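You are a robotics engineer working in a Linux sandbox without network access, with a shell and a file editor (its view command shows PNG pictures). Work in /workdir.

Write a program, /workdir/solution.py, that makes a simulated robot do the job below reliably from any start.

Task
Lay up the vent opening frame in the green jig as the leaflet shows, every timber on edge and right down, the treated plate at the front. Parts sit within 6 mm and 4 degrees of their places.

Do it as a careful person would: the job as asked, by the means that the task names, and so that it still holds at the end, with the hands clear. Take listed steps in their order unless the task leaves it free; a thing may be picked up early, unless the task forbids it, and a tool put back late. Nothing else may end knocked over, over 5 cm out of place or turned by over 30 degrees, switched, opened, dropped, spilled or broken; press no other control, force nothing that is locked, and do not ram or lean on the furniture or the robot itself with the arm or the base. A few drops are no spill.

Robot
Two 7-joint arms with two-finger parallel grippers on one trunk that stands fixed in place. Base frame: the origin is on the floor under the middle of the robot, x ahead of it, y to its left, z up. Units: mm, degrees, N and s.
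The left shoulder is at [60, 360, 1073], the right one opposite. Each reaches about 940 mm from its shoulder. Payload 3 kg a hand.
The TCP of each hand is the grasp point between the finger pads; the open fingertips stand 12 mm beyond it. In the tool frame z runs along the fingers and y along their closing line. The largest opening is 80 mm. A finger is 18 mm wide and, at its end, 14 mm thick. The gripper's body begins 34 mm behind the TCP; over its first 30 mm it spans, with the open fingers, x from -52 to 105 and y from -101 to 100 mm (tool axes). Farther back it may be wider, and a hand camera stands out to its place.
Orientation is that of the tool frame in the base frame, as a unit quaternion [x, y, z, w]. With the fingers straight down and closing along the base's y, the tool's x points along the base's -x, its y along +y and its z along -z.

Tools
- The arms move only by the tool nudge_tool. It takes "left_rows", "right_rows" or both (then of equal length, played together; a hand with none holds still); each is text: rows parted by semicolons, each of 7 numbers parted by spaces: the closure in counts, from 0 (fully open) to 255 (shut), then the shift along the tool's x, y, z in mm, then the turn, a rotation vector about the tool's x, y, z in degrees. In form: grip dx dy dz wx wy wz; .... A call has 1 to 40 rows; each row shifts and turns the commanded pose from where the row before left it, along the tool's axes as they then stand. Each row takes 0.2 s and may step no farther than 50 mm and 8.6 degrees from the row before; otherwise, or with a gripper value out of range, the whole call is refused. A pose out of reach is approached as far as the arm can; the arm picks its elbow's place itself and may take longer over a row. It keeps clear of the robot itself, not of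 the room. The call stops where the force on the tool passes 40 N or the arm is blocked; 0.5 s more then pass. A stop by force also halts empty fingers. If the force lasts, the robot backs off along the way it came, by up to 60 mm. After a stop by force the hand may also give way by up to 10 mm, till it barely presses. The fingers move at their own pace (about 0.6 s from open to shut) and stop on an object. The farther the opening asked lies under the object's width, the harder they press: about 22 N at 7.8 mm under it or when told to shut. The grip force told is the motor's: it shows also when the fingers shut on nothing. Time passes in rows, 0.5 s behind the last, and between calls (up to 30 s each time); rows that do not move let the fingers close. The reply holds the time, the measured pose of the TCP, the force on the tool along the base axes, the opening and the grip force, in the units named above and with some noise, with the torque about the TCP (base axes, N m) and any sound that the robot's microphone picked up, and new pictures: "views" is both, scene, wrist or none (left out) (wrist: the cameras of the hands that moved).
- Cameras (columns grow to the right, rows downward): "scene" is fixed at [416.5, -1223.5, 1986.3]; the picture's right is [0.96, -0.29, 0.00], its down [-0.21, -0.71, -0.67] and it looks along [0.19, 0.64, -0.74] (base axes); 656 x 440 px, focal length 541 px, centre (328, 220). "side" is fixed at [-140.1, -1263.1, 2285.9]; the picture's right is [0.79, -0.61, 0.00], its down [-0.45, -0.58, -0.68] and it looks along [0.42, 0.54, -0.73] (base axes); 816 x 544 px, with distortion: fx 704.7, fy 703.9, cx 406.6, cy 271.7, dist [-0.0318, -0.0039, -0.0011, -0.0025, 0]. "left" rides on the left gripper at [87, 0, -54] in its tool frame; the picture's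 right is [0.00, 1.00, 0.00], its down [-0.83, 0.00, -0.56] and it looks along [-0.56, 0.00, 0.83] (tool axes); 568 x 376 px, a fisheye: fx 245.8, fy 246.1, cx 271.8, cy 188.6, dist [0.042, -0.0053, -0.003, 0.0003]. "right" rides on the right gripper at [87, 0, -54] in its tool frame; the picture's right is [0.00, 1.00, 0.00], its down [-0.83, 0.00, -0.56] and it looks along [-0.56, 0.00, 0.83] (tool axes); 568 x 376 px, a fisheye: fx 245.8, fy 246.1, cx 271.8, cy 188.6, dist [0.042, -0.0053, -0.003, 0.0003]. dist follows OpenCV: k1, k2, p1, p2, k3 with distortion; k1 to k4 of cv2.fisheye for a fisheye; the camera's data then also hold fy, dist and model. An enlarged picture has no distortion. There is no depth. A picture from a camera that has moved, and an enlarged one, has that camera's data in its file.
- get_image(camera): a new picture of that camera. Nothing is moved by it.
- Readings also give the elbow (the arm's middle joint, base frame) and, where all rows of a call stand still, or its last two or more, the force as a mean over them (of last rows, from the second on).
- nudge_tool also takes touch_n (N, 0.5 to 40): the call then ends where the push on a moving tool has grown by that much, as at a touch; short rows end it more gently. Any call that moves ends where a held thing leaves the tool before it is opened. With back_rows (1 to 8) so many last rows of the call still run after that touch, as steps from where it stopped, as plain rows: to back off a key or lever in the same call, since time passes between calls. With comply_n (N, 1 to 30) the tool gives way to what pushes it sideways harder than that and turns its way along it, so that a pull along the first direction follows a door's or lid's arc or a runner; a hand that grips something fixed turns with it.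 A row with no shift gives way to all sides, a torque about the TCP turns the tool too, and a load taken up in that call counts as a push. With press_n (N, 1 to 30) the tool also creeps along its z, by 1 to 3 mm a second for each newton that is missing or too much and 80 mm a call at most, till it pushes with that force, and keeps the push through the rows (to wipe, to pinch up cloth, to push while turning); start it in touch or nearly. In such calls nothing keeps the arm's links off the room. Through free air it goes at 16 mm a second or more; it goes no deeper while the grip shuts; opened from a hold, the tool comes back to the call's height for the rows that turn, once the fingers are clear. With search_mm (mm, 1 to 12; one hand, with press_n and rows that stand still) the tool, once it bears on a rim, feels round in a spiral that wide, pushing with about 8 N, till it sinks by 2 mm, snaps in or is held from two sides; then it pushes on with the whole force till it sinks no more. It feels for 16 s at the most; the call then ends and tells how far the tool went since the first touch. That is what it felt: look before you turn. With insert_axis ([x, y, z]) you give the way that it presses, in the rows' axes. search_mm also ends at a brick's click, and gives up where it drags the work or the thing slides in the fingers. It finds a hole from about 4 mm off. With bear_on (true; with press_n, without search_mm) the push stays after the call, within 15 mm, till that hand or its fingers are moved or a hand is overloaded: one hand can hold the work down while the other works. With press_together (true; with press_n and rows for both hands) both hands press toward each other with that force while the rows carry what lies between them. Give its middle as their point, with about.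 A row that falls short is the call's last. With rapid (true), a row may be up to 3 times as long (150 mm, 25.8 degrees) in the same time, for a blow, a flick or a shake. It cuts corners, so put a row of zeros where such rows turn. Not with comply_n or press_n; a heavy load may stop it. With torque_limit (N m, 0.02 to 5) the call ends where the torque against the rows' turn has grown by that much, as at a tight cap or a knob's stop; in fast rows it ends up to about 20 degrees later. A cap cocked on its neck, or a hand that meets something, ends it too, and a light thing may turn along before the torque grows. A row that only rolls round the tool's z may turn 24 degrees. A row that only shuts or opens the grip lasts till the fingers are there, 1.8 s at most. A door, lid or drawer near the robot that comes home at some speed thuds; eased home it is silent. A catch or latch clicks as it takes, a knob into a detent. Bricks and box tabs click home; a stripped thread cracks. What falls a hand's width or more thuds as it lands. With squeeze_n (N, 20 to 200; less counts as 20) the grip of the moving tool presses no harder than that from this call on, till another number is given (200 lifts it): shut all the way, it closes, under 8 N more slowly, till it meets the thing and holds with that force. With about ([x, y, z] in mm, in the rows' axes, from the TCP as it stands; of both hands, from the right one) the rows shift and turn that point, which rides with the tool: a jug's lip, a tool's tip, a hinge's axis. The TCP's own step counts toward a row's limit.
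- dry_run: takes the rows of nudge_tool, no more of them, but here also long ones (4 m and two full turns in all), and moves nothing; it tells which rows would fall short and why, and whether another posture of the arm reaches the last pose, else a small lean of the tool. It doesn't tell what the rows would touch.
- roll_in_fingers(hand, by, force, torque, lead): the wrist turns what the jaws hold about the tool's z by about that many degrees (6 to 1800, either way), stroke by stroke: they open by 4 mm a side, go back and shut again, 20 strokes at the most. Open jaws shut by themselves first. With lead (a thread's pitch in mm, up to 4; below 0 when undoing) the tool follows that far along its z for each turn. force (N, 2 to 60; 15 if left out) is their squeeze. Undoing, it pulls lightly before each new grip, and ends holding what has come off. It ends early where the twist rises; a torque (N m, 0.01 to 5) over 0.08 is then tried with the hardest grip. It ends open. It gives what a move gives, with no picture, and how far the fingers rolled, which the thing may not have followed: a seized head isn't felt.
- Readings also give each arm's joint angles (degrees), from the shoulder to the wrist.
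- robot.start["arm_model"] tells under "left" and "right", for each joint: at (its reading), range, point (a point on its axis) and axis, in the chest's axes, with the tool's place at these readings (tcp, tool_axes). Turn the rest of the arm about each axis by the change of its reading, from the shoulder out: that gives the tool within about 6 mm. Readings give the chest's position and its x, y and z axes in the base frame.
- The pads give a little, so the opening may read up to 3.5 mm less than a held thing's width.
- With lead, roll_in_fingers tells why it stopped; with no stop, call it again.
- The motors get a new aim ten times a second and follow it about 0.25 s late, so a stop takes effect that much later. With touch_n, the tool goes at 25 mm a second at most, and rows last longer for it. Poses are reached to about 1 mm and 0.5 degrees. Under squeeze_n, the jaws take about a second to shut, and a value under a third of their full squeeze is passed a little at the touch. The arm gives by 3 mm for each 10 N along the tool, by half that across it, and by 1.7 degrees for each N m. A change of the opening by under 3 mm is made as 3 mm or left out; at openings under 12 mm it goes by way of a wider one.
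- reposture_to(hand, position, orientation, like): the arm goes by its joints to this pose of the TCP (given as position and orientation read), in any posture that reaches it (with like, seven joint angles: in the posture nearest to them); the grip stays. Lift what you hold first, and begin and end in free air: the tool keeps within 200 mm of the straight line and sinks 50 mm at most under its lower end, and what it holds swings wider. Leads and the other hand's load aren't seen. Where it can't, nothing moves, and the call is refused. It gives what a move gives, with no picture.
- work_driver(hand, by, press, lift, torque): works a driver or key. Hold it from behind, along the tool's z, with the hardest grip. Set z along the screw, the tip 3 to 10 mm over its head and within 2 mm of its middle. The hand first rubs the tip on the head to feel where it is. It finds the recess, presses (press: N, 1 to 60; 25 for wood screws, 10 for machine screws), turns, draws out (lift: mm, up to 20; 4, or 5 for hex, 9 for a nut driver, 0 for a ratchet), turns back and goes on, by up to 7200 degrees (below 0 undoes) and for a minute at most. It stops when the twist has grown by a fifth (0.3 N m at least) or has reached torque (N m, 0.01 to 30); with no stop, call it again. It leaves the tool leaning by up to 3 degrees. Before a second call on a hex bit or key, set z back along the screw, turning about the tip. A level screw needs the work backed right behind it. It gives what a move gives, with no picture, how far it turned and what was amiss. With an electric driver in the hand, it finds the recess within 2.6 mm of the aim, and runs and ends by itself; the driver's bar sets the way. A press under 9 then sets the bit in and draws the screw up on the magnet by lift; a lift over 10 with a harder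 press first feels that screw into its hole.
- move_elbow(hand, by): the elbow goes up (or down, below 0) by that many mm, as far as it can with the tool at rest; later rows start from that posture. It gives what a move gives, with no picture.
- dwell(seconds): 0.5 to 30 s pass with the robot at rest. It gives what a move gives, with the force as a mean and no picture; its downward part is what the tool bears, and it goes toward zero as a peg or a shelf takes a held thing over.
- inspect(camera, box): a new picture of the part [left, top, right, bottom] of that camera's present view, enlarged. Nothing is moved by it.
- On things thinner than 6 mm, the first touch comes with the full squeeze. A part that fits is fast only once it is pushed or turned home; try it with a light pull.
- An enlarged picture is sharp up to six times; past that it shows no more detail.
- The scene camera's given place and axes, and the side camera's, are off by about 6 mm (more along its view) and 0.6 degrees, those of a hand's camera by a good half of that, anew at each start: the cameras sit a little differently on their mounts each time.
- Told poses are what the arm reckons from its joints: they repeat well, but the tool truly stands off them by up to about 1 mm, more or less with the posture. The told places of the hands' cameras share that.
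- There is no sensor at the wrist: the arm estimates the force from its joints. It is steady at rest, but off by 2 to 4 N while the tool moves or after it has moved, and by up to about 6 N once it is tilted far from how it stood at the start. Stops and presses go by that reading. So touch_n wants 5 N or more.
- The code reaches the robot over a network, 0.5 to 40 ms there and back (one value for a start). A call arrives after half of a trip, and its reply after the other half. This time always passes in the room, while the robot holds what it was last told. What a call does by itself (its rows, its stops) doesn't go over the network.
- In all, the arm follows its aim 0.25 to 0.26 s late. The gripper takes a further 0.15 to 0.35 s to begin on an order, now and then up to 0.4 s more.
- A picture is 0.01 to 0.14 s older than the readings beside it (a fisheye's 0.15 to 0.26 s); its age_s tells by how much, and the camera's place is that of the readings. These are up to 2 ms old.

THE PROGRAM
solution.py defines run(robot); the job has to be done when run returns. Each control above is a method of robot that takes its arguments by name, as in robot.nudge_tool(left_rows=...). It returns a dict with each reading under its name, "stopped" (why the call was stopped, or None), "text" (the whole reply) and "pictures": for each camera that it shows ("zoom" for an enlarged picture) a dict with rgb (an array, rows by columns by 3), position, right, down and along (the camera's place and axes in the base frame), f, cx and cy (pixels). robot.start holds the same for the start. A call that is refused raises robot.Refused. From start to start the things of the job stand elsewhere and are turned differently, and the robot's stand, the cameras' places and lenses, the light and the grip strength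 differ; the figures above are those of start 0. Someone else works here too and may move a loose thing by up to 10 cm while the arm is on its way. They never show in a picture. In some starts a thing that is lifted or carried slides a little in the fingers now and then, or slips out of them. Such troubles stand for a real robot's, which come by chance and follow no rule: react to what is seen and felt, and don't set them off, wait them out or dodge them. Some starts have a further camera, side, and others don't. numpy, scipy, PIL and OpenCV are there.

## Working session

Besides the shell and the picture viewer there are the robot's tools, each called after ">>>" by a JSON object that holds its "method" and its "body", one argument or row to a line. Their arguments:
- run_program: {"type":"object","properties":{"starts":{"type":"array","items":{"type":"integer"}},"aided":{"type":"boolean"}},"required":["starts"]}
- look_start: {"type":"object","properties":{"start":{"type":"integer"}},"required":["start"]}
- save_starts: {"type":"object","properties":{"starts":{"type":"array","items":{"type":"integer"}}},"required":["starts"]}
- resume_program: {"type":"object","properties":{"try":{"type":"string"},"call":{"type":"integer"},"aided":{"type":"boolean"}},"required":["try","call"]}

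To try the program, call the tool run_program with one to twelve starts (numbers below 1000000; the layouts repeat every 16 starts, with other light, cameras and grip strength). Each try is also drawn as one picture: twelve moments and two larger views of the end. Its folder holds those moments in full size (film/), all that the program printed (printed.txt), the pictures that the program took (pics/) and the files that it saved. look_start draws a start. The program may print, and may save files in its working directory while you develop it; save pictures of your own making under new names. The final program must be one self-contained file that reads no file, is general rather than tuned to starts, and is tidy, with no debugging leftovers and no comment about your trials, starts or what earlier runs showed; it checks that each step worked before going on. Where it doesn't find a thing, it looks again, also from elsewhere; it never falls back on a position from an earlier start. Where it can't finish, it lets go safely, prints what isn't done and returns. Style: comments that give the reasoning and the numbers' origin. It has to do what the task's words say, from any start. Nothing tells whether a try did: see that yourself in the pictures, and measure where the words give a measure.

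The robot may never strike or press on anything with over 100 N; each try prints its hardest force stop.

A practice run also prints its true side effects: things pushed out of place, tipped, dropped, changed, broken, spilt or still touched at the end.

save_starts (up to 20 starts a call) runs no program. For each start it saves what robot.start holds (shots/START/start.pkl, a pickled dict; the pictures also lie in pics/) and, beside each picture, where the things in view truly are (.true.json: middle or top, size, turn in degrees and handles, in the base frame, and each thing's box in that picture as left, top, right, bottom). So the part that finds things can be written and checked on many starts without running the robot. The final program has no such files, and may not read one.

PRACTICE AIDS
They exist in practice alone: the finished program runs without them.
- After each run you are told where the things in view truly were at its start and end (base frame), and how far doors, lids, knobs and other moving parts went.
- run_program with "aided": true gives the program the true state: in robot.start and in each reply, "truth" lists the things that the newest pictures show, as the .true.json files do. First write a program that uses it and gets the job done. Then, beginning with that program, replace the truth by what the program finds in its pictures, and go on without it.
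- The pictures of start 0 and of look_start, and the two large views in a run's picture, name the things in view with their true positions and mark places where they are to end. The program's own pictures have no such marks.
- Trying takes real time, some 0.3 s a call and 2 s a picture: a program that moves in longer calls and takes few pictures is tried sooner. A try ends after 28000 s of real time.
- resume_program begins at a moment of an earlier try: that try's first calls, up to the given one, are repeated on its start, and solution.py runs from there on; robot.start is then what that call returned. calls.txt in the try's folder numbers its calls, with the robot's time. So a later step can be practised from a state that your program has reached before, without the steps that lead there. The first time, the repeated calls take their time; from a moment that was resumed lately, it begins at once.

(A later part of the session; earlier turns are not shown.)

```bash
cd /workdir; sed -n 1,290p src/g_job.py
```

```text
# ---------------------------------------------------------------- the job

MOVES = 90                      # the most moves to make before giving up


def cheapest(moves):
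    return min(filter(None, moves), key=lambda move: move.cost, default=None)


class Job:
    def __init__(self, robot):
        self.arms = [Arm(robot, "right"), Arm(robot, "left")]
        self.timbers = []       # those whose place is known, apart from one in a hand
        self.leaflet = None
        self.area = None        # corners of the part of the bench on which timbers stood
        self.parked = set()
        self.made = []          # for each move so far: the timber, the tool at it, and its goal
        self.unclear = []       # timbers that a close look failed to show
        self.patience = 0       # the highest cost of a stroke that is still worth a try

    # ------------------------------------------------------------ moving about

    def height(self):
        """A height at which the empty hand clears everything, even with a lean."""
        return max([HIGH] + [t.heights()[1] for t in self.timbers]) + 55

    def park(self, arm):
        """Takes the arm up and out to its side, where the other one never comes."""
        if arm not in self.parked:
            rest = arm.frame.inv() @ Pose(PARKING[arm.name], DOWN)
            try:
                arm.travel(rest, min(max(self.height(), arm.pose.p[2] + 40), rest.p[2]))
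            except Mishap:
                if not arm.wound_up():
                    raise
            if arm.wound_up():
                arm.unwind()
            self.parked.add(arm)

    def use(self, arm):
        self.park(next(other for other in self.arms if other is not arm))
        if arm.wound_up():
            self.park(arm)
        self.parked.discard(arm)
        return arm

    def nearest(self, place):
        return min(self.arms, key=lambda arm: np.linalg.norm(arm.shoulder - place))

    def others(self, timber):
        return [t for t in self.timbers if t is not timber]

    def solids(self, timber=None):
        """All that the hand and this timber must keep clear of."""
        return FIXED + [self.leaflet] + self.others(timber)

    # ------------------------------------------------------------ getting to know the bench

    def find_jig(self, arm):
        """The jig's frame within some mm, from views down onto the bench."""
        for x, y in ((560, -150), (560, 0), (560, -350), (680, -150)):
            R = DOWN @ turn(Y, 10)
            arm.travel(Pose(np.array([x, y, 1250]) - R @ MOUNT.p, R), 0)
            frame = spot_jig(arm.picture(), heights=range(740, 901, 20))
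            if frame:
                return frame
        raise Stuck("the jig wasn't found")

    def calibrate(self, arm):
        """Fixes the jig's frame for this arm, and the error of its camera's mount.

        Views with the hand turned both ways tell the two apart; a touch gives the height.
        """
        views = []
        for x, y, z, twist, lean in ((-130, 60, 330, 0, 10), (-130, 150, 210, 0, 0),
                                     (-110, 90, 210, 90, 0), (-40, 170, 320, 90, 10),
                                     (30, 130, 300, 180, 5), (20, 150, 230, 180, 10)):
            R = turn(Z, -arm.side * twist) @ DOWN @ turn(Y, lean)
            arm.travel(Pose((x, arm.side * y, z) - R @ MOUNT.p, R), self.height())
            views.append(arm.picture())
        arm.frame, arm.error, _ = calibrate(views, arm.frame, False)
        above = Pose((16, arm.side * 110, RIM + TIP + 25), turn(Z, -arm.side * 90) @ DOWN)
        arm.opening = 0.0
        arm.travel(above, self.height())
        if not arm.feel(above.shifted(-50 * Z), force=7, step=2):
            raise Stuck("the jig's vent block wasn't felt where it was seen")
        arm.frame = arm.frame.shifted(Z * (arm.pose.p[2] - RIM - TIP))
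        arm.frame, arm.error, miss = calibrate(views, arm.frame, True)
        arm.opening = 80.0
        arm.move(above.shifted(100 * Z))
        if miss > 1.0:          # a good fit misses by 0.3 pixels
            raise Stuck("the jig's edges weren't made out")

    def missing(self):
        kinds = [slot.kind for slot in SLOTS]
        for timber in self.timbers:
            kinds.remove(timber.kind)
        return kinds

    def survey(self, arm):
        """Finds the timbers that stand on this arm's side of the jig."""
        eyes = [(x, arm.side * y, 390) for x, y in
                ((-150, 390), (20, 400), (70, 500), (20, 590), (-150, 570))]
        tops = lattice(range(-280, 361, 80), arm.side * np.arange(300, 681, 76), [BENCH + HIGH])
        views = arm.scan(eyes, tops, self.height())
        region = Box.spanning(-400, 400, arm.side * 270, arm.side * 720, BENCH - 5, 140)
        self.timbers += search(self.missing(), views, region, self.timbers, False)

    def rescan(self, place):
        """Looks round a place, to check the timbers known there and find those that are missing."""
        arm = self.use(self.nearest(place))
        arm.opening = 80.0
        region = Box(Pose((*place[:2], 100)), (380, 380, 125))
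        foot, span = place * (1, 1, 0), range(-270, 271, 90)
        eyes = [foot + (x, y, 400) for x, y in ((-110, -90), (50, -80), (-20, 0), (50, 80), (-110, 90))]
        views = arm.scan(eyes, foot + lattice(span, span, [HIGH]), 260)
        doubted = [t for t in self.timbers if self.recheck(t, views) is False]
        self.timbers = [t for t in self.timbers if t not in doubted]
        if self.missing():
            self.timbers += search(self.missing(), views, region, self.timbers, True, doubted)
        # One that was only covered by another is still where it was.
        for timber in doubted:
            if (timber.kind in self.missing() and gaps([timber], FIXED + self.timbers).min() > -5
                    and self.recheck(timber, views) is not False):
                self.timbers.append(timber)

    def recheck(self, timber, views):
        """Whether the views show the timber about where it was; None if they show too little."""
        blockers = JIG + self.others(timber)
        top = timber.corners()[np.argsort(timber.corners()[:, 2])[4:]]
        if (sum(view.shows(top, blockers) for view in views) > 1).sum() < 4:
            return None
        return self.refit(timber, views)

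    def refit(self, timber, views):
        """Takes the timber's pose from the views, and tells whether they show it about there."""
        axis = abs(timber.pose.R[2]).argmax()
        free = [(axis + 1) % 3, (axis + 2) % 3, axis + 3] if timber.level() else range(6)
        fitted, clarity = refine(timber, views, JIG + self.others(timber), (9, 6, 4, 2.5), free, 32)
        seen = bool(clarity > CLEAR and same_place(timber, fitted, 10))
        if seen:
            timber.pose = fitted.pose
        return seen

    def find_missing(self, place=None):
        """Looks at the place, then all over the bench, till all twelve timbers are known."""
        if place is not None:
            self.rescan(place)
        places = [np.array([x, y, 0.0]) for x in (-100, 120) for y in range(-600, 601, 240)]
        for other in sorted(places, key=lambda p: np.linalg.norm(p - (0 if place is None else place))):
            if self.missing():
                self.rescan(other)
        if self.missing():
            raise Stuck("not found: " + ", ".join(self.missing()))

    # ------------------------------------------------------------ one timber

    def confirm(self, timber, views):
        """Makes sure of a timber before it is touched.

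        One that isn't seen is searched for. If that finds it at the same place, its edges are
        merely faint.
        """
        if not (self.refit(timber, views) or any(same_place(timber, t, 10) for t in self.unclear)):
            self.timbers.remove(timber)
            self.unclear.append(timber)
            raise Mishap("a timber isn't where it was", timber.pose.p)

    def close_views(self, arm, timber):
        """Views from above the timber's near end, and from both its sides if it doesn't stand."""
        top = timber.heights()[1]
        ends = timber.pose.apply(np.outer((-1, 1), X * timber.half[0])) + Z * timber.extent(Z) / 2
        end = min(ends, key=lambda point: np.linalg.norm(point - arm.shoulder))
        eyes = [np.array([*end[:2], top + 150])]
        if timber.tilt() > 0.5:
            across = unit(np.cross(Z, timber.pose.R[:, 0]))
            eyes += [timber.pose.p + 230 * Z + side * 70 * across for side in (-1, 1)]
        return [arm.look(eye, [end, timber.pose.p], self.height()) for eye in eyes]

    def pick(self, plan):
        """Looks at the timber closely and grips it."""
        arm, timber = self.use(plan.arm), plan.timber
        arm.opening = plan.grasp.opening
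        views = self.close_views(arm, timber)
        self.refit(timber, views)
        up = (timber.pose @ face_up(timber)[0]).R[:, 2]
        arm.travel(plan.contact().shifted(70 * up), self.height())
        self.confirm(timber, views + [arm.picture()])
        arm.move(plan.contact().shifted(40 * up))
        self.timbers.remove(timber)
        if arm.feel(plan.contact(), force=12):
            raise Mishap("the fingers met something", timber.pose.p)
        arm.take(timber)

    def carry(self, plan):
        """Takes the held timber to above its goal."""
        arm = plan.arm
        way = route(arm, arm.carried(), arm.held.pose.inv(), plan.goal, self.solids())
        if way is None:
            raise Mishap("there is no way to carry a timber", arm.pose.p)
        arm.move(arm.holding(way[0]), step=20)
        arm.check_hold()
        arm.move(*map(arm.holding, way), step=22, spin=6)

    def set_down(self, plan):
        arm = plan.arm
        arm.check_hold()
        arm.move(arm.holding(plan.goal.shifted(16 * Z)), step=20)
        arm.feel(arm.holding(plan.goal.shifted(-3 * Z)), force=10, step=3)
        timber = arm.let_go(plan.grasp.opening)
        self.timbers.append(timber.at(Pose([*timber.pose.p[:2], plan.goal.p[2]], plan.goal.R)))
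        arm.move(arm.pose.shifted(60 * Z), step=15)

    def insert(self, plan):
        """Sets the timber in one end first, pushes that end home, and lowers the other.

        That finds the slot from 2.5 mm off lengthwise; sideways the chamfers guide it by 3 mm.
        """
        arm, slot = plan.arm, plan.slot
        opening = min(arm.held.extent(Y) + 10 + 3 * plan.roll, 80)
        sideways = np.cross(Z, slot.toward)
        snug = 0.0 if slot.tilt else 1.0     # a cripple stays pushed against the sole plate
        shift = np.zeros(3)

        def at(*place):
            pose = slot.posed(plan.flip, plan.roll, *place)
            return arm.holding(pose.shifted(shift - plan.short * slot.home))

        for miss in (0, 2, -2, 0):
            shift = shift @ slot.toward * slot.toward + miss * sideways
            arm.check_hold()
            arm.move(at(slot.entry + DIP + 4, -4, -slot.aside, slot.tilt), step=15)
            deep = slot.entry - DIP
            stopped = arm.feel(at(deep, -4, -slot.aside, slot.tilt), at(deep, 2.5, -slot.aside, slot.tilt),
                               at(deep, 2.5, -slot.aside, 0), at(deep - 5, snug, -slot.aside, 0),
                               at(deep - 8, snug, 0.5, 0), force=25, step=3, spin=0.6)
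            swing = arm.check_hold(stopped)
            if abs(swing) > 2.5 and slot.tilt:
                # It has caught at one end, so it belongs nearer to the other, now lower one.
                shift -= 2 * slot.toward * np.sign(arm.carried().pose.R[:, 0] @ slot.toward
                                                   * arm.carried().pose.R[2, 0])
            elif not stopped:
                height = release_height(at(0, snug, 0.5), self.solids(), opening)
                if arm.feel(at(height or -1.5, snug, 0.5), force=18):
                    arm.check_hold(True)
                # A cripple isn't looked at in the fingers, so it may hang lower than reckoned.
                if arm.carried().pose.p[2] - HIGH / 2 < height + plan.roll / 3 + (22 if snug else 6):
                    break
            arm.move(arm.pose.shifted(Z * (slot.entry + DIP + 4 - arm.carried().heights()[0])), step=10)
        else:
            raise Mishap(f"the {slot.kind} doesn't go into its place", slot.box.pose.p)
        timber = arm.let_go(opening)
        self.timbers.append(timber.at(slot.box.pose.shifted(-plan.short * slot.home)))
        arm.move(arm.pose.shifted(60 * Z), step=15)
        if not plan.short:
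            self.examine(arm, self.timbers[-1])

    def reach_in(self, stroke, start):
        """Takes the shut fingers down to where a stroke starts."""
        arm = self.use(stroke.arm)
        arm.opening = 0.0
        clear = max(stroke.timber.heights()[1], HIGH) + TIP + 15
        arm.travel(start.shifted(Z * max(clear - start.p[2], 10)), self.height())
        if arm.feel(start, force=12):
            raise Mishap("the fingers met something", stroke.timber.pose.p)
        return arm

    def push_home(self, stroke, slot):
        """Slides a timber against what it is to lie beside."""
        arm = self.reach_in(stroke, stroke.path[0])
        arm.feel(stroke.path[-1], force=16, step=3)
        arm.move(arm.pose.shifted(-6 * slot.home), arm.pose.shifted(90 * Z - 6 * slot.home), step=15)
        arm.opening, stroke.timber.pose = 80.0, slot.box.pose
        self.examine(arm, stroke.timber)

    def stroke(self, stroke):
        """Tips or slides a timber, and looks what has come of it."""
        arm, timber, planned = self.use(stroke.arm), stroke.timber, stroke.timber.pose
        arm.opening = 80.0
        self.confirm(timber, self.close_views(arm, timber))
        start, touch, *rest = (timber.pose @ planned.inv() @ pose for pose in stroke.path)
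        self.reach_in(stroke, start)
        way = unit(touch.p - start.p)
        if arm.feel(touch.shifted(4 * way), force=5, step=2):
            rest = [pose.shifted(way * ((arm.pose.p - touch.p) @ way)) for pose in rest]
        if stroke.press:
            arm.play([np.zeros(6)] * 3 + arm.rows(rest, 4, 2), press_n=stroke.press)
        else:
            arm.play(arm.rows(rest, 3, 2))
```

```bash
cd /workdir; sed -n 290,540p src/g_job.py; cat tmp/xlib.py tmp/res.py tmp/xp.py tmp/x.py
```

```text
            arm.play(arm.rows(rest, 3, 2))
        arm.play(arm.rows([arm.pose.shifted(100 * Z)], 12, 2))
        self.find_missing(stroke.end())

    def examine(self, arm, timber):
        """Measures from both sides how a timber has come to rest in its slot."""
        middle, across = timber.pose.p * (1, 1, 0), timber.pose.R[:, 1]
        top = timber.corners()[1::2]
        height = HIGH + max(170, 1.1 * timber.half[0])
        views = [arm.look(middle + side * 60 * across + height * Z, top, self.height()) for side in (-1, 1)]
        blockers = JIG + self.others(timber)
        fitted, clarity = refine(timber, views, blockers, (5, 4, 2.5), (0, 1, 2, 4, 5), 32)
        if clarity < CLEAR or not any(slot.holds(fitted) for slot in SLOTS):
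            self.timbers.remove(timber)
            raise Mishap("a timber doesn't sit as it should", timber.pose.p)
        timber.pose = Pose([*fitted.pose.p[:2], HIGH / 2], turn(Z, fitted.pose.heading()))

    # ------------------------------------------------------------ the order of work

    def loose(self):
        return [t for t in self.timbers if not any(slot.holds(t) for slot in SLOTS)]

    def open_slots(self):
        return [slot for slot in SLOTS if not any(map(slot.holds, self.timbers))]

    def worn(self, move):
        """An extra cost for a move like one that has been made before, so that others get a turn."""
        tool, end = move.contact(), move.end()
        return sum(45 * np.exp(-np.linalg.norm(tool.p - made.p) / 100 - np.linalg.norm(tool.R - made.R) / 2
                               - np.linalg.norm(end - ended) / 40)
                   for timber, made, ended in self.made
                   if timber.kind == move.timber.kind and same_place(timber, move.timber, 30))

    def best_carry(self, plans, solids, useful=lambda plan: True):
        """The cheapest useful plan for which there is a route; a high route costs more."""
        best = None
        plans = [plan._replace(cost=plan.cost + worn) for plan in plans
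                 if (worn := self.worn(plan)) < self.patience + 40]
        for plan in sorted(plans, key=lambda plan: plan.cost)[:40]:
            if best and plan.cost >= best.cost - 5:
                break
            way = route(plan.arm, plan.timber, plan.grasp.tool, plan.goal, solids)
            if way and useful(plan):
                cost = plan.cost + 0.5 * max(way[0].p[2] - 1.5 * HIGH - HEADROOM, 0)
                best = plan._replace(cost=cost) if not best or cost < best.cost else best
        return best

    def best_stroke(self, strokes):
        """The cheapest of the strokes that keep the timber on the bench and off the leaflet."""
        def astray(timber):
            low, high = self.area + ((-20, -40), (20, 40))
            return (np.linalg.norm(timber.pose.p[:2] - np.clip(timber.pose.p[:2], low, high))
                    + max(15 - gaps([timber], [self.leaflet]).min(), 0))

        best = cheapest(stroke._replace(cost=stroke.cost + self.worn(stroke)) for stroke in strokes
                        if astray(stroke.sweep[-1]) <= astray(stroke.timber))
        return best if best and best.cost < self.patience else None

    def slot_plans(self, timber, slots, solids):
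        if timber.tilt() < 55:
            for arm in self.arms:
                options = grasps(arm, timber, solids)
                for slot in slots:
                    yield from into_slot(arm, timber, options, slot, solids)

    def tipping(self, timber, solids):
        return self.best_stroke(s for arm in self.arms for s in tippings(arm, timber, solids))

    def put_aside(self, timber, solids, keep, helper, useful=lambda spot: True):
        """A plan to put the timber down on a useful spot outside the room that is to be kept."""
        options = [(arm, grasps(arm, timber, solids)) for arm in self.arms]
        if not any(found for _, found in options):
            return None
        spots = free_spots(timber, solids + keep, self.area, helper)
        plans = [plan for arm, found in options for plan in
                 itertools.islice(onto_spots(arm, timber, found, spots, solids), 400)]
        return self.best_carry(plans, solids, lambda plan: useful(timber.at(plan.goal)))

    def direct(self, timber, slots, solids, keep):
        """A move that takes the timber to one of the slots or, with none, out of the way."""
        if slots:
            return self.best_carry(self.slot_plans(timber, slots, solids), solids)
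        return self.put_aside(timber, solids, keep, self.nearest(timber.pose.p))

    def indirect(self, timber, slots, solids, keep):
        """A move that brings a direct one nearer: to stand the timber up, hand it over or slide it."""
        def grip(spot):
            return cheapest(Carry(grasp.cost, arm, spot, grasp, spot.pose)
                            for arm in self.arms for grasp in grasps(arm, spot, solids)[:1])

        gripped = grip(timber)
        fallen = timber.tilt() > 55 or (timber.tilt() > 6 and not gripped)
        if fallen and (move := self.tipping(timber, solids)):
            return move
        if gripped:
            helper = self.nearest((slots[0].box if slots else timber).pose.p)
            return slots and self.put_aside(timber, solids, keep, helper, lambda spot: (
                self.tipping(spot, solids) if fallen else any(self.slot_plans(spot, slots, solids))))
        tries = []
        for way, travel in sorted(shifts(timber, solids), key=lambda shift: shift[1]):
            # A standing timber would topple if it were dragged sideways by its top.
            slide = pushes if not fallen and timber.extent(way) < HIGH * 1.5 else drags
            move = self.best_stroke(s for arm in self.arms for s in slide(arm, timber, way, travel, solids))
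            if move:
                after = timber.shifted((travel - 2) * way)
                later = grip(after) or (fallen and self.tipping(after, solids))
                if later:
                    return move._replace(later=later.room())
                tries.append(move._replace(cost=move.cost + 0.1 * np.linalg.norm(
                    after.pose.p - self.nearest(after.pose.p).shoulder)))
        # As a last resort any slide will do, best toward the robot: it may settle another way.
        return cheapest(tries) if self.patience > 100 else None

    def solve(self, timbers, slots, keep, busy=()):
        """The next move for one of the timbers, or else for as few as can be of those in its way."""
        targets = timbers + [slot.box for slot in slots]
        near = [t for t in self.loose() if t not in busy and gaps([t], targets).min() < 110]
        near.sort(key=lambda t: gaps([t], targets).min())
        for gone in (list(some) for size in range(4) for some in itertools.combinations(near[:6], size)):
            for method in (self.direct, self.indirect):
                move = cheapest(method(t, slots, [s for s in self.solids(t) if s not in gone], keep)
                                for t in timbers if t not in gone)
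                if move and gone:
                    move = self.solve(gone, [], keep + move.room(), [*busy, move.timber])
                if move:
                    return move
        return None

    def next_move(self):
        """What to do toward filling a slot of the leaflet's next step, and the slot for a push."""
        waiting = self.open_slots()
        slots = [slot for slot in waiting if slot.step == waiting[0].step]
        for slot, timber in itertools.product(SLOTS, self.timbers):
            short = slot.lacks(timber)
            # It is pushed 3 mm past its place, to take up the play of the joints behind it.
            if short and (slot in waiting and timber in self.loose() or slot.holds(timber)
                          and gaps([timber], [s.shaft for s in slots]).min() < -2.5):
                stroke = self.best_stroke(s for arm in self.arms for s in pushes(
                    arm, timber, slot.home, short + 3, self.solids(timber)))
                if stroke:
                    return stroke, slot
        # What has fallen into the jig is seen to first, before it is built in.
        shafts = [slot.shaft for slot in waiting]
        for timber in sorted(self.loose(), key=lambda t: -t.heights()[1]):
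            if gaps([timber], shafts).min() < -2.5 or (timber.tilt() > 6 and gaps([timber], FRAME).min() < 0):
                wanted = timber.kind == slots[0].kind
                move = wanted and self.solve([timber], slots, shafts) or self.solve([timber], [], shafts)
                if move:
                    return move, None
        # A cripple far back takes a leaning hand, for which the finished frame leaves no room.
        for timber in self.loose():
            if timber.kind == "cripple" and not any(grasps(arm, timber, FIXED + FRAME) for arm in self.arms):
                move = timber.tilt() < 6 and self.direct(timber, [], self.solids(timber), FRAME)
                if move:
                    return move, None
        return self.solve([t for t in self.loose() if t.kind == slots[0].kind], slots, shafts), None

    def advance(self):
        for timber in self.timbers:
            timber.pose = upright(timber)
        for self.patience in (50, 95, 200):
            move, slot = self.next_move()
            if move:
                break
        else:
            raise Stuck(f"no {self.open_slots()[0].kind} can be got to its place")
        self.made.append((move.timber.at(move.timber.pose), move.contact(), move.end()))
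        if slot:
            self.push_home(move, slot)
        elif isinstance(move, Stroke):
            self.stroke(move)
        else:
            self.pick(move)
            self.carry(move)
            (self.insert if move.slot else self.set_down)(move)

    def put_back(self, arm):
        """Puts a timber that is still in the hand on a free spot, or else straight down."""
        timber, solids = arm.carried(), self.solids()
        grasp = Grasp(0, arm.held.pose.inv(), min(arm.width + 14, 80))
        spots = free_spots(timber, solids + FRAME, self.area, arm)
        plan = self.best_carry(itertools.islice(onto_spots(arm, timber, [grasp], spots, solids), 400), solids)
        with contextlib.suppress(Mishap):
            if plan:
                self.carry(plan)
                self.set_down(plan)
        if arm.held:
            arm.feel(arm.pose.shifted(Z * (BENCH - 3 - arm.carried().heights()[0])), force=10)
            arm.held = None

    def withdraw(self):
        """After a mishap: frees the hand at work and takes it up."""
        for arm in self.arms:
            if arm not in self.parked:
                if arm.held:
                    self.put_back(arm)
                if arm.opening == 0 and arm.width > 5:
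                    arm.grip(min(arm.width + 10, 80))
                arm.play(arm.rows([arm.pose.shifted(Z * max(200 - arm.pose.p[2], 20))], 15, 5))

    def get_ready(self):
        """Finds the jig, the leaflet and the timbers."""
        right, left = self.arms
        right.frame = left.frame = self.find_jig(self.use(right))
        for arm in self.arms:
            arm.frame = right.frame
            self.calibrate(self.use(arm))
            self.survey(arm)
        behind = lattice((250, 450), (-220, 50, 320), (0, 150))
        self.leaflet = find_leaflet(left.scan([(-80, 200, 400), (-80, 0, 400)], behind, 200))
        self.find_missing()
        middles = np.array([t.pose.p[:2] for t in self.timbers])
        self.area = np.array([middles.min(0) + (20, 0), middles.max(0)])

    def work(self):
        """Fills the slots. Sixteen moves do it when nothing goes wrong."""
        doubt = None            # a place to look at before going on
        for _ in range(MOVES):
            try:
                if doubt is not None:
                    self.withdraw()
                    self.find_missing(doubt)
                    doubt = None
                if not self.open_slots():
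                    return
                self.advance()
            except Mishap as mishap:
                print("Looking again, as", mishap)
                doubt = mishap.place
        raise Stuck("too many moves have failed")


def run(robot):
    job = Job(robot)
    troubles = (Stuck, Mishap, robot.Refused)
    try:
        job.get_ready()
        job.work()
    except troubles as trouble:
        print("Stopped, as", trouble)
        with contextlib.suppress(*troubles):
            job.withdraw()
    for arm in job.arms:
        with contextlib.suppress(*troubles):
            job.park(arm)
    if job.open_slots():
        print("Not in place:", ", ".join(slot.kind for slot in job.open_slots()))
    else:
        print("The frame is laid up.")

def tr(name,near):
    x=min((x for x in _S['truth'] if _K.get(x['name'])==name),key=lambda x:np.linalg.norm(np.array(x['centre'])-(711,-150,818)-near))
    return np.array(x['centre'])-(711,-150,818),x['yaw'],x['tilt']
def raw(arm,rows,**k):
    r=arm.robot.nudge_tool(**arm.words(rows),**k); arm.read(r)
    for row in rows: arm.aim=arm.aim.nudged(row)
    if r['stopped']: arm.aim=Pose(arm.told.p,arm.aim.R)
    return r['stopped']
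def line(arm,by,n): return [[*(np.array(by,float)@arm.aim.R/n),0,0,0]]*n
def locate(job,arm,t):
    p,yaw,tilt=tr(t.kind,t.pose.p); flat=45<tilt<135
    t.pose=Pose(p,turn(Z,yaw)@turn(X,90*flat)); arm.opening=80
    job.refit(t,[arm.look(t.pose.p+(-60,s*50,240),t.corners(),job.height()) for s in(-1,1)])
    return flat
def topple(job,arm,t,way):
    n=np.cross(Z,t.pose.R[:,0]); n*=np.sign(n@way); arm.opening=0
    a=Pose(t.pose.p-n*27+Z*34,np.array([n,np.cross(Z,n),Z]).T)@fingertip(0,0,0,1)
    arm.travel(a,job.height()); arm.play(arm.rows([a.shifted(n*55)],6,2)); arm.move(a.shifted(n*30+Z*80))
def rake(job,arm,t,way,press,slant=8,lean=8,ov=10,arc=((9,2.6,.7),(33,6.4,.3),(64,7.4,0)),steps=False,speed=3):
    s=max((Section(t,side) for side in(-1,1)),key=lambda s:s.frame.R[:,0]@way)
    touch=np.array([-ov,0,s.depth]); A=[turn(Y,a)@Z*(s.depth-i-k*press) for a,i,k in arc]
    P=[touch+14*Z,touch,touch-press*Z,*A,np.array((s.depth+5,0,A[-1][2]+3))]
    tip=fingertip(lean,slant,0,-1); start,tch,*rest=[s.frame@tip.shifted(p) for p in P]
    arm.opening=0; arm.travel(start,job.height()); off=None
    if arm.feel(tch.shifted(-4*Z),force=5,step=2): off=(arm.pose.p-tch.p)[2]; rest=[p.shifted(Z*off) for p in rest]
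    rows=arm.rows(rest,speed,2); b=tr(t.kind,t.pose.p); F=[]; out=s.frame.R[:,0]
    for i in range(0,len(rows),2 if steps else 40):
        st=raw(arm,rows[i:i+(2 if steps else 40)]); n=tr(t.kind,t.pose.p); q=s.frame.local(arm.pose.p)-tip.p
        F.append(f"({q[0]:.0f},{q[2]:.0f}) {-arm.force@out:.0f}/{arm.force[2]:.0f} r{abs(90-n[2])} u{(n[0]-b[0])@out:.0f}"+(' STOP' if st else ''))
        if st: break
    arm.play(arm.rows([arm.pose.shifted(100*Z)],12,2)); n=tr(t.kind,t.pose.p)
    print(t.kind,'press',press,'slant',slant,'off',off and round(off,1),'->','UP' if abs(n[2]-90)>80 else 'no',round((n[0]-b[0])@out),' | '.join(F) if steps or st else '')


def restore(robot,path,n):
    """Job as it was at the last saved state before call n."""
    S=_pk.load(open(path,'rb'))['states']; st=[s for s in S if s['n']<=n][-1]
    job=Job(robot); job.timbers=[Box.timber(k,Pose(p,R)) for k,p,R in st['timbers']]
    for a in job.arms:
        p,R,e,ap,aR,o=st['arms'][a.name]; a.frame=Pose(p,R); a.error=e; a.opening=o
        if st['n']==n: a.aim=Pose(ap,aR)
        if a.name in st['parked']: job.parked.add(a)
    job.leaflet=Box(Pose(*st['leaflet'][:2]),st['leaflet'][2]); job.area=st['area']
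    return job
PATH,CALL='/workdir/runs/026_start45/dbg.pkl',265
def _run(robot):
    job=restore(robot,PATH,CALL); arm=job.use(job.arms[0])
    for kind,presses,mid in(('header',(7.4,10,10,12),-125),('king stud',(5.3,7,7,9),-400)):
        t=[t for t in job.timbers if t.kind==kind and t.tilt()>50][0]
        for i,press in enumerate(presses):
            if not locate(job,arm,t):
                topple(job,arm,t,Y*np.sign(mid-t.pose.p[1]))
                if not locate(job,arm,t): print('not flat'); continue
            rake(job,arm,t,Y*np.sign(mid-t.pose.p[1]),press,steps=i==1)
```

```bash
cd /workdir; cat tmp/dbg.py; cat tmp/rake2.py | head -80; cat tmp/lg.sh
```

```text
# ======== development wrapper (not part of the solution)
import pickle as _pk, time as _tm, sys as _sys, traceback as _tb
np.set_printoptions(suppress=True, linewidth=220, precision=1)
_K={'treated sole plate':'sole plate','top plate':'top plate','king stud':'king stud','header piece':'header','jack stud':'jack stud','cripple block':'cripple','rough sill':'sill'}
_S={'truth':[],'clock':0,'n':0,'views':[],'short':[],'job':None,'states':[]}
def log(*a,short=False):
    t=' '.join(str(x) for x in a)
    with open('log.txt','a') as f: f.write(f"{_S['n']:4d} {_S['clock']:5.0f} {t}\n")
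    if short: _S['short'].append(f"[{_S['n']}] {t}")
class _Proxy:
    def __init__(s,r): s._r=r; s.start=r.start; s.Refused=r.Refused; _S['truth']=r.start.get('truth',[])
    def __getattr__(s,name):
        def call(**k):
            _S['n']+=1
            r=getattr(s._r,name)(**k)
            if r.get('truth'): _S['truth']=r['truth']
            _S['clock']=r.get('clock',_S['clock']); _S['reply']=r
            for h in('left','right'):
                j=r.get(h+'_joint angles')
                if j is not None and (h+'_rows' in k or k.get('hand')==h):
                    w=max(abs(j[0]),abs(j[2]),abs(j[4]))
                    if abs(w-_S.get(h,0))>20 and max(w,_S.get(h,0))>70 or name=='reposture_to': log('   joints',name[:5],h,np.round(j),np.round(r[h+'_position']))
                    if abs(w-_S.get(h,0))>20: _S[h]=w
            if r.get('stopped'): log('   stop:',r['stopped'][:110], np.array(r.get('left_wrist_force' if 'left_rows' in k else 'right_wrist_force')))
            if 'out of reach' in r.get('text',''): log('   SHORT',[l for l in r['text'].split('\n') if 'out of reach' in l][0][-90:],short=True)
            snd=[l for l in r.get('text','').split('\n') if 'thud' in l or 'sound' in l.lower()]
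            if snd: log('   sound:',snd[0][:100])
            return r
        return call
def _true(t):
    c=[x for x in _S['truth'] if _K.get(x['name'])==t.kind]
    if not c: return ''
    x=min(c,key=lambda x:np.linalg.norm(np.array(x['centre'])-(710,-150,818)-t.pose.p))
    d=t.pose.p-(np.array(x['centre'])-(710,-150,818))
    return f"err {d} yaw {(t.pose.heading()-x['yaw']+90)%180-90:.1f} truetilt {x['tilt']}"
def _show(t): return f"{t.kind} {t.pose.p} h{t.pose.heading():.1f} t{t.tilt():.1f} {_true(t)}"
def _wrap(owner,name,before=None,after=None):
    f=getattr(owner,name) if not isinstance(owner,dict) else owner[name]
    def g(*a,**k):
        if before: before(*a,**k)
        r=f(*a,**k)
        if after: after(r,*a,**k)
        return r
    if isinstance(owner,dict): owner[name]=g
    else: setattr(owner,name,g)
def _view(r,self,picture,tcp,opening,frame=Pose(),error=np.zeros(6)):
    st=[f.name for f in _tb.extract_stack() if f.name not in('g','<listcomp>','<genexpr>')]
    _S['views'].append(dict(n=_S['n'],meta={k:v for k,v in picture.items() if k!='rgb'},tcp=np.array(tcp),opening=opening,frame=(frame.p,frame.R),error=np.array(error),stack=st[-7:-1],truth=_S['truth']))
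_wrap(View,'__init__',after=_view)
def _state(job):
    _S['states'].append(dict(n=_S['n'],timbers=[(t.kind,t.pose.p,t.pose.R) for t in job.timbers],truth=_S['truth'],arms={a.name:(a.frame.p,a.frame.R,a.error,a.aim.p,a.aim.R,a.opening) for a in job.arms},leaflet=job.leaflet and (job.leaflet.pose.p,job.leaflet.pose.R,job.leaflet.half),area=job.area,parked=[a.name for a in job.parked]))
_wrap(Job,'__init__',after=lambda r,j,*a:_S.update(job=j))
_wrap(Job,'advance',before=_state)
_wrap(Job,'calibrate',after=lambda r,j,a:log('cal',a.name,a.frame.p,round(a.frame.heading(),2),a.error))
_wrap(Job,'survey',after=lambda r,j,a:[log('  seen',_show(t)) for t in j.timbers if t.pose.p[1]*a.side>0])
_wrap(globals(),'find_leaflet',after=lambda r,*a:log('leaflet',(r.pose@Pose((-30,0,0))).apply([(0,210,-148),(0,-210,-148)])[:,:2].round().tolist()))
def _pick(j,p):
    g=p.grasp.tool; M=g.R if g.R[1,1]>0 else turn(Z,180)@g.R
    log(f"PICK {p.arm.name} {_show(p.timber)} d{44.5-g.p[2]:.0f} L{turn_of(DOWN@M)[1]:.0f} u{g.p[0]:.0f} o{p.grasp.opening:.0f} r{p.roll} -> {'slot' if p.slot else 'bench'} {p.goal.p}")
_wrap(Job,'pick',before=_pick)
def _kind(m): return 'drag' if m.press else 'push' if len(m.path)==3 else 'lever' if len(m.path)>9 else 'rake'
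_wrap(Job,'stroke',before=lambda j,m:log(f"STROKE {m.arm.name} {_kind(m)} cost {m.cost:.0f} {_show(m.timber)} from {m.path[1].p} to {m.path[-1].p}"))
_wrap(Job,'push_home',before=lambda j,m,s:log(f"HOME {m.arm.name} {_show(m.timber)}"))
# forced drops: the fingers open at a chance moment of a carry
def _carry(j,p):
    _S['drop']=None
    if _S['drops']>0 and _S['rng'].random()<_S['chance'].get(p.timber.kind,_S['chance']['']):
        a,b=p.timber.pose.p,p.goal.p; _S['drop']=(p.arm,np.linalg.norm((a-b)[:2])*_S['rng'].uniform(0.02,0.8),b); _S['drops']-=1
_wrap(Job,'carry',before=_carry,after=lambda *a:_S.update(drop=None))
_play=Arm.play
def _dropping(arm,rows,**k):
    d=_S.get('drop')
    if d and d[0] is arm and arm.held:
        aim=arm.aim
        for i,row in enumerate(rows):
            aim=aim.nudged(row)
            if np.linalg.norm(((arm.frame.inv()@aim@arm.held.pose).p-d[2])[:2])<d[1]:
                _S['drop']=None; text=arm.words(rows[:i+4])[arm.name+'_rows'].split('; ')[-40:]
                if i+4>40: _play(arm,rows[:i-36]); text=arm.words(rows[i-36:i+4])[arm.name+'_rows'].split('; '); rows=rows[i-36:]; i=36
                c=round(255*(1-min(arm.width+12,80)/80))
                text=[t if n<max(i-2,0) else str(c)+t[3:] for n,t in enumerate(text)]
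                arm.read(arm.robot.nudge_tool(**{arm.name+'_rows':'; '.join(text)})); arm.aim=Pose(arm.told.p,arm.told.R)
                place,arm.held=arm.carried().pose.p,None
                raise Mishap('FORCED drop',place)
    return _play(arm,rows,**k)
Arm.play=_dropping
# a timber that is believed to be elsewhere stands for one that has been moved
def _moved(j,p):
    if _S['moves']>0 and _S['rng'].random()<0.2 and p.timber.tilt()<1 and p.timber.pose.p[2]<30:
        for _ in range(50):
            by=np.append(_S['rng'].uniform(-1,1,2),0)*_S['rng'].choice([20,70]); t=p.timber.shifted(by)
            if gaps([t],JIG+j.others(p.timber)).min()>3: log('FAKE move',by,short=True); p.timber.pose=t.pose; _S['moves']-=1; return
_wrap(Job,'pick',before=_moved)
_S.update(drops=0,moves=0,chance={'':0.35})
_wrap(Arm,'take',after=lambda r,a,t:log('  took',a.width,_S['reply'].get(a.name+'_finger_force'),_show(a.carried())))
_wrap(globals(),'in_fingers',after=lambda r,h,v,*a:log(f"  hold slide {(h.pose.p-r[0].pose.p)@h.pose.R[:,2]:.1f} swing {turn_of(r[0].pose.R@h.pose.R.T)[1]:.1f} score {r[1]:.2f}"))
_wrap(Arm,'feel',after=lambda r,a,*p,**k:log('  feel',r,'tcp',a.pose.p,'F',a.force,_show(a.carried()) if a.held else ''))
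def _refine(r,t,v,b=(),spans=None,free=None,most=16):
    who=_sys._getframe(2).f_code.co_name
    if who=='examine': log('  exam',_show(r[0]),f'clarity {r[1]:.2f}')
    if who=='refit' and (len(v)<5 or r[1]<0.3): log('  fit',len(v),_show(r[0]),f'clarity {r[1]:.2f}')
_wrap(globals(),'refine',after=_refine)
_wrap(Job,'rescan',before=lambda j,p:(_state(j),log('RESCAN',p,j.missing())),after=lambda r,j,p:([log('  loose',_show(t)) for t in j.loose() if not t.level() or t.tilt()>1 or t.pose.p[2]>28 or not any(k==t.kind and np.linalg.norm(p-t.pose.p)<3 for k,p,R in _S['states'][-1]['timbers'])],log('  missing',j.missing())))
_wrap(Mishap,'__init__',before=lambda m,why,place:log('MISHAP',why,np.round(place),short=True))
_wrap(Stuck,'__init__',before=lambda m,*a:log('STUCK',*a,short=True))
_run=run
def run(robot):
    t0=_tm.time(); _S['rng']=np.random.default_rng(int(abs(robot.start['left_position'][0])*100)+_S.get('seed',0))
    try: _run(_Proxy(robot))
    except Exception: log('CRASH',_tb.format_exc()[-900:],short=True)
    _state(_S['job'])
    _pk.dump({k:_S[k] for k in('views','states')},open('dbg.pkl','wb'))
    log('END',f"{_tm.time()-t0:.0f}s real, {len(_S['views'])} views, open {len(_S['job'].open_slots())}",short=True)
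    print('\n'.join(_S['short'][-8:]))
import mujoco,numpy as np,sys
def model(W,mb,mf,kz,ku,lam,rnd,c,b):
    a=44.5
    sec=[(s*(a-c),t*b) for s in(-1,1) for t in(-1,1)]+[(s*a,t*(b-c)) for s in(-1,1) for t in(-1,1)]
    tv=' '.join(f'{x/1e3} {y/1e3} {z/1e3}' for x,z in sec for y in(-100,100))
    fs=[(s*(9-rnd),0) for s in(-1,1)]+[(s*9,rnd) for s in(-1,1)]+[(s*10.5,46) for s in(-1,1)]
    L=np.radians(lam); rot=lambda x,z:((x+9)*np.cos(L)+z*np.sin(L),-(x+9)*np.sin(L)+z*np.cos(L))
    fv=' '.join(f'{rot(x,z)[0]/1e3} {y/1e3} {rot(x,z)[1]/1e3}' for x,z in fs for y in(-14,14))
    return mujoco.MjModel.from_xml_string(f'''<mujoco><option timestep="0.002" cone="elliptic" impratio="10" integrator="implicitfast"/><default><geom solref="0.005 1" solimp="0.95 0.99 0.001"/></default>
<asset><mesh name="t" vertex="{tv}"/><mesh name="f" vertex="{fv}"/></asset><worldbody><geom type="plane" size="1 1 1" friction="{mb}"/>
<body pos="-0.0445 0 {b/1e3}"><joint type="slide" axis="1 0 0"/><joint type="slide" axis="0 0 1"/><joint axis="0 1 0"/><geom type="mesh" mesh="t" mass="{W/9.81}" friction="{mb}"/></body>
<body gravcomp="1"><joint name="u" type="slide" axis="1 0 0" damping="{2*np.sqrt(ku*3e3)}"/><joint name="z" type="slide" axis="0 0 1" damping="{2*np.sqrt(kz*3e3)}"/><geom type="mesh" mesh="f" mass="3" friction="{mf}"/></body></worldbody>
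<actuator><position joint="u" kp="{ku*1e3}"/><position joint="z" kp="{kz*1e3}"/></actuator></mujoco>''')
rng=np.random.default_rng(0)
def cases(n,lam,kinds=(1.08,1.08,3.2,4.4,5,6.2,7.4,7.4),b=19):
    out=[]
    for i in range(n):
        W=kinds[i%len(kinds)]
        p=dict(W=W,mb=rng.uniform(.28,.5),mf=rng.uniform(.7,1.05),kz=rng.uniform(1.5,2.6),ku=rng.uniform(1.6,4.5),lam=lam,rnd=rng.uniform(.2,1.2),c=3 if W>2 else .3,b=b)
        out.append((model(**p),p,rng.uniform(-2,2),rng.uniform(-1,1),rng.uniform(-.2,.2)))
    return out
def path(x,W,D=38):
    ov,p0,p1,u1,z1,u2,z2,u3,z3,u4=x; pre=p0+p1*W; k=D/38
    return np.array([(-ov,D+3),(-ov,D-pre),(u1*k,D-z1*k-pre),(u2*k,D-z2*k-.7*pre),(u3*k,D-z3*k-.3*pre),(u4*k,12*k),(D+5,15*k)])
def trial(case,x,verbose=False):
    m,p,du,dz,cp=case; d=mujoco.MjData(m); P=path(x,p['W'],2*p['b']); P[:,0]+=du; P[1:,1]+=dz+1; P[1:4,0]+=cp*(P[0,1]-3-P[1,1]); P/=1e3
    d.qpos[3:]=P[0]; peak=0
    for a,b in zip(P,P[1:]):
        n=max(int(np.linalg.norm(b-a)/0.015/0.02),3)
        for k in range(n):
            d.ctrl[:]=a+(b-a)*(k+1)/n; mujoco.mj_step(m,d,10); peak=max(peak,np.hypot(*d.actuator_force))
        if verbose: print(np.degrees(d.qpos[2]).round(),(d.qpos[0]*1e3).round(),d.actuator_force.round(),end=' | ')
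    mujoco.mj_step(m,d,300)
    return abs(np.degrees(d.qpos[2])-90)<10 and peak<33,peak,d.qpos[0]*1e3
def report(x,lam,**k):
    C=cases(240,lam,**k); R=[trial(c,x) for c in C]
    print('test',np.mean([r[0] for r in R]).round(2),{W:np.mean([r[0] for r,c in zip(R,C) if c[1]['W']==W]).round(2).item() for W in sorted({c[1]['W'] for c in C})},np.percentile([r[1] for r in R],[50,95]).round(),np.percentile([r[2] for r in R if r[0]] or [0],[5,50,95]).round())
if __name__=='__main__':
    np.set_printoptions(suppress=True,linewidth=200)
    lam=float(sys.argv[1]); C=cases(48,lam)
    mu=np.array([10,2.5,1.2,5,0,15,5,19,15,20.]); sd=np.array([2,1,.25,3,1.5,4,3,4,4,4])
    for it in range(9):
        X=mu+sd*rng.normal(size=(36,len(mu)))
        S=np.array([np.mean([trial(c,x)[0] for c in C]) for x in X]); E=X[np.argsort(-S)[:9]]
        mu=E.mean(0); sd=0.6*E.std(0)+0.4*sd
        print(it,S.max().round(2),S.mean().round(2),mu.round(1),flush=True)
    report(mu,lam); report(mu,lam,kinds=(1.08,),b=35)
# lg.sh RUN from to: compact log
grep -E "${4:-STROKE|MISHAP|loose|PICK|HOME|missing \['|stop:|STUCK}" runs/$1/log.txt | awk -v a=$2 -v b=$3 '$1>=a && $1<=b' | sed -E 's/^ *([0-9]+) +[0-9]+ +/\1 /; /STROKE|PICK/s/err \[[^]]*\] yaw [-0-9.]+ truetilt [0-9]+//; s/([0-9])\.[0-9]?([] ])/\1\2/g; s/  +/ /g; s/\[ /[/g; s/ \]/]/g' | cut -c1-150
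```

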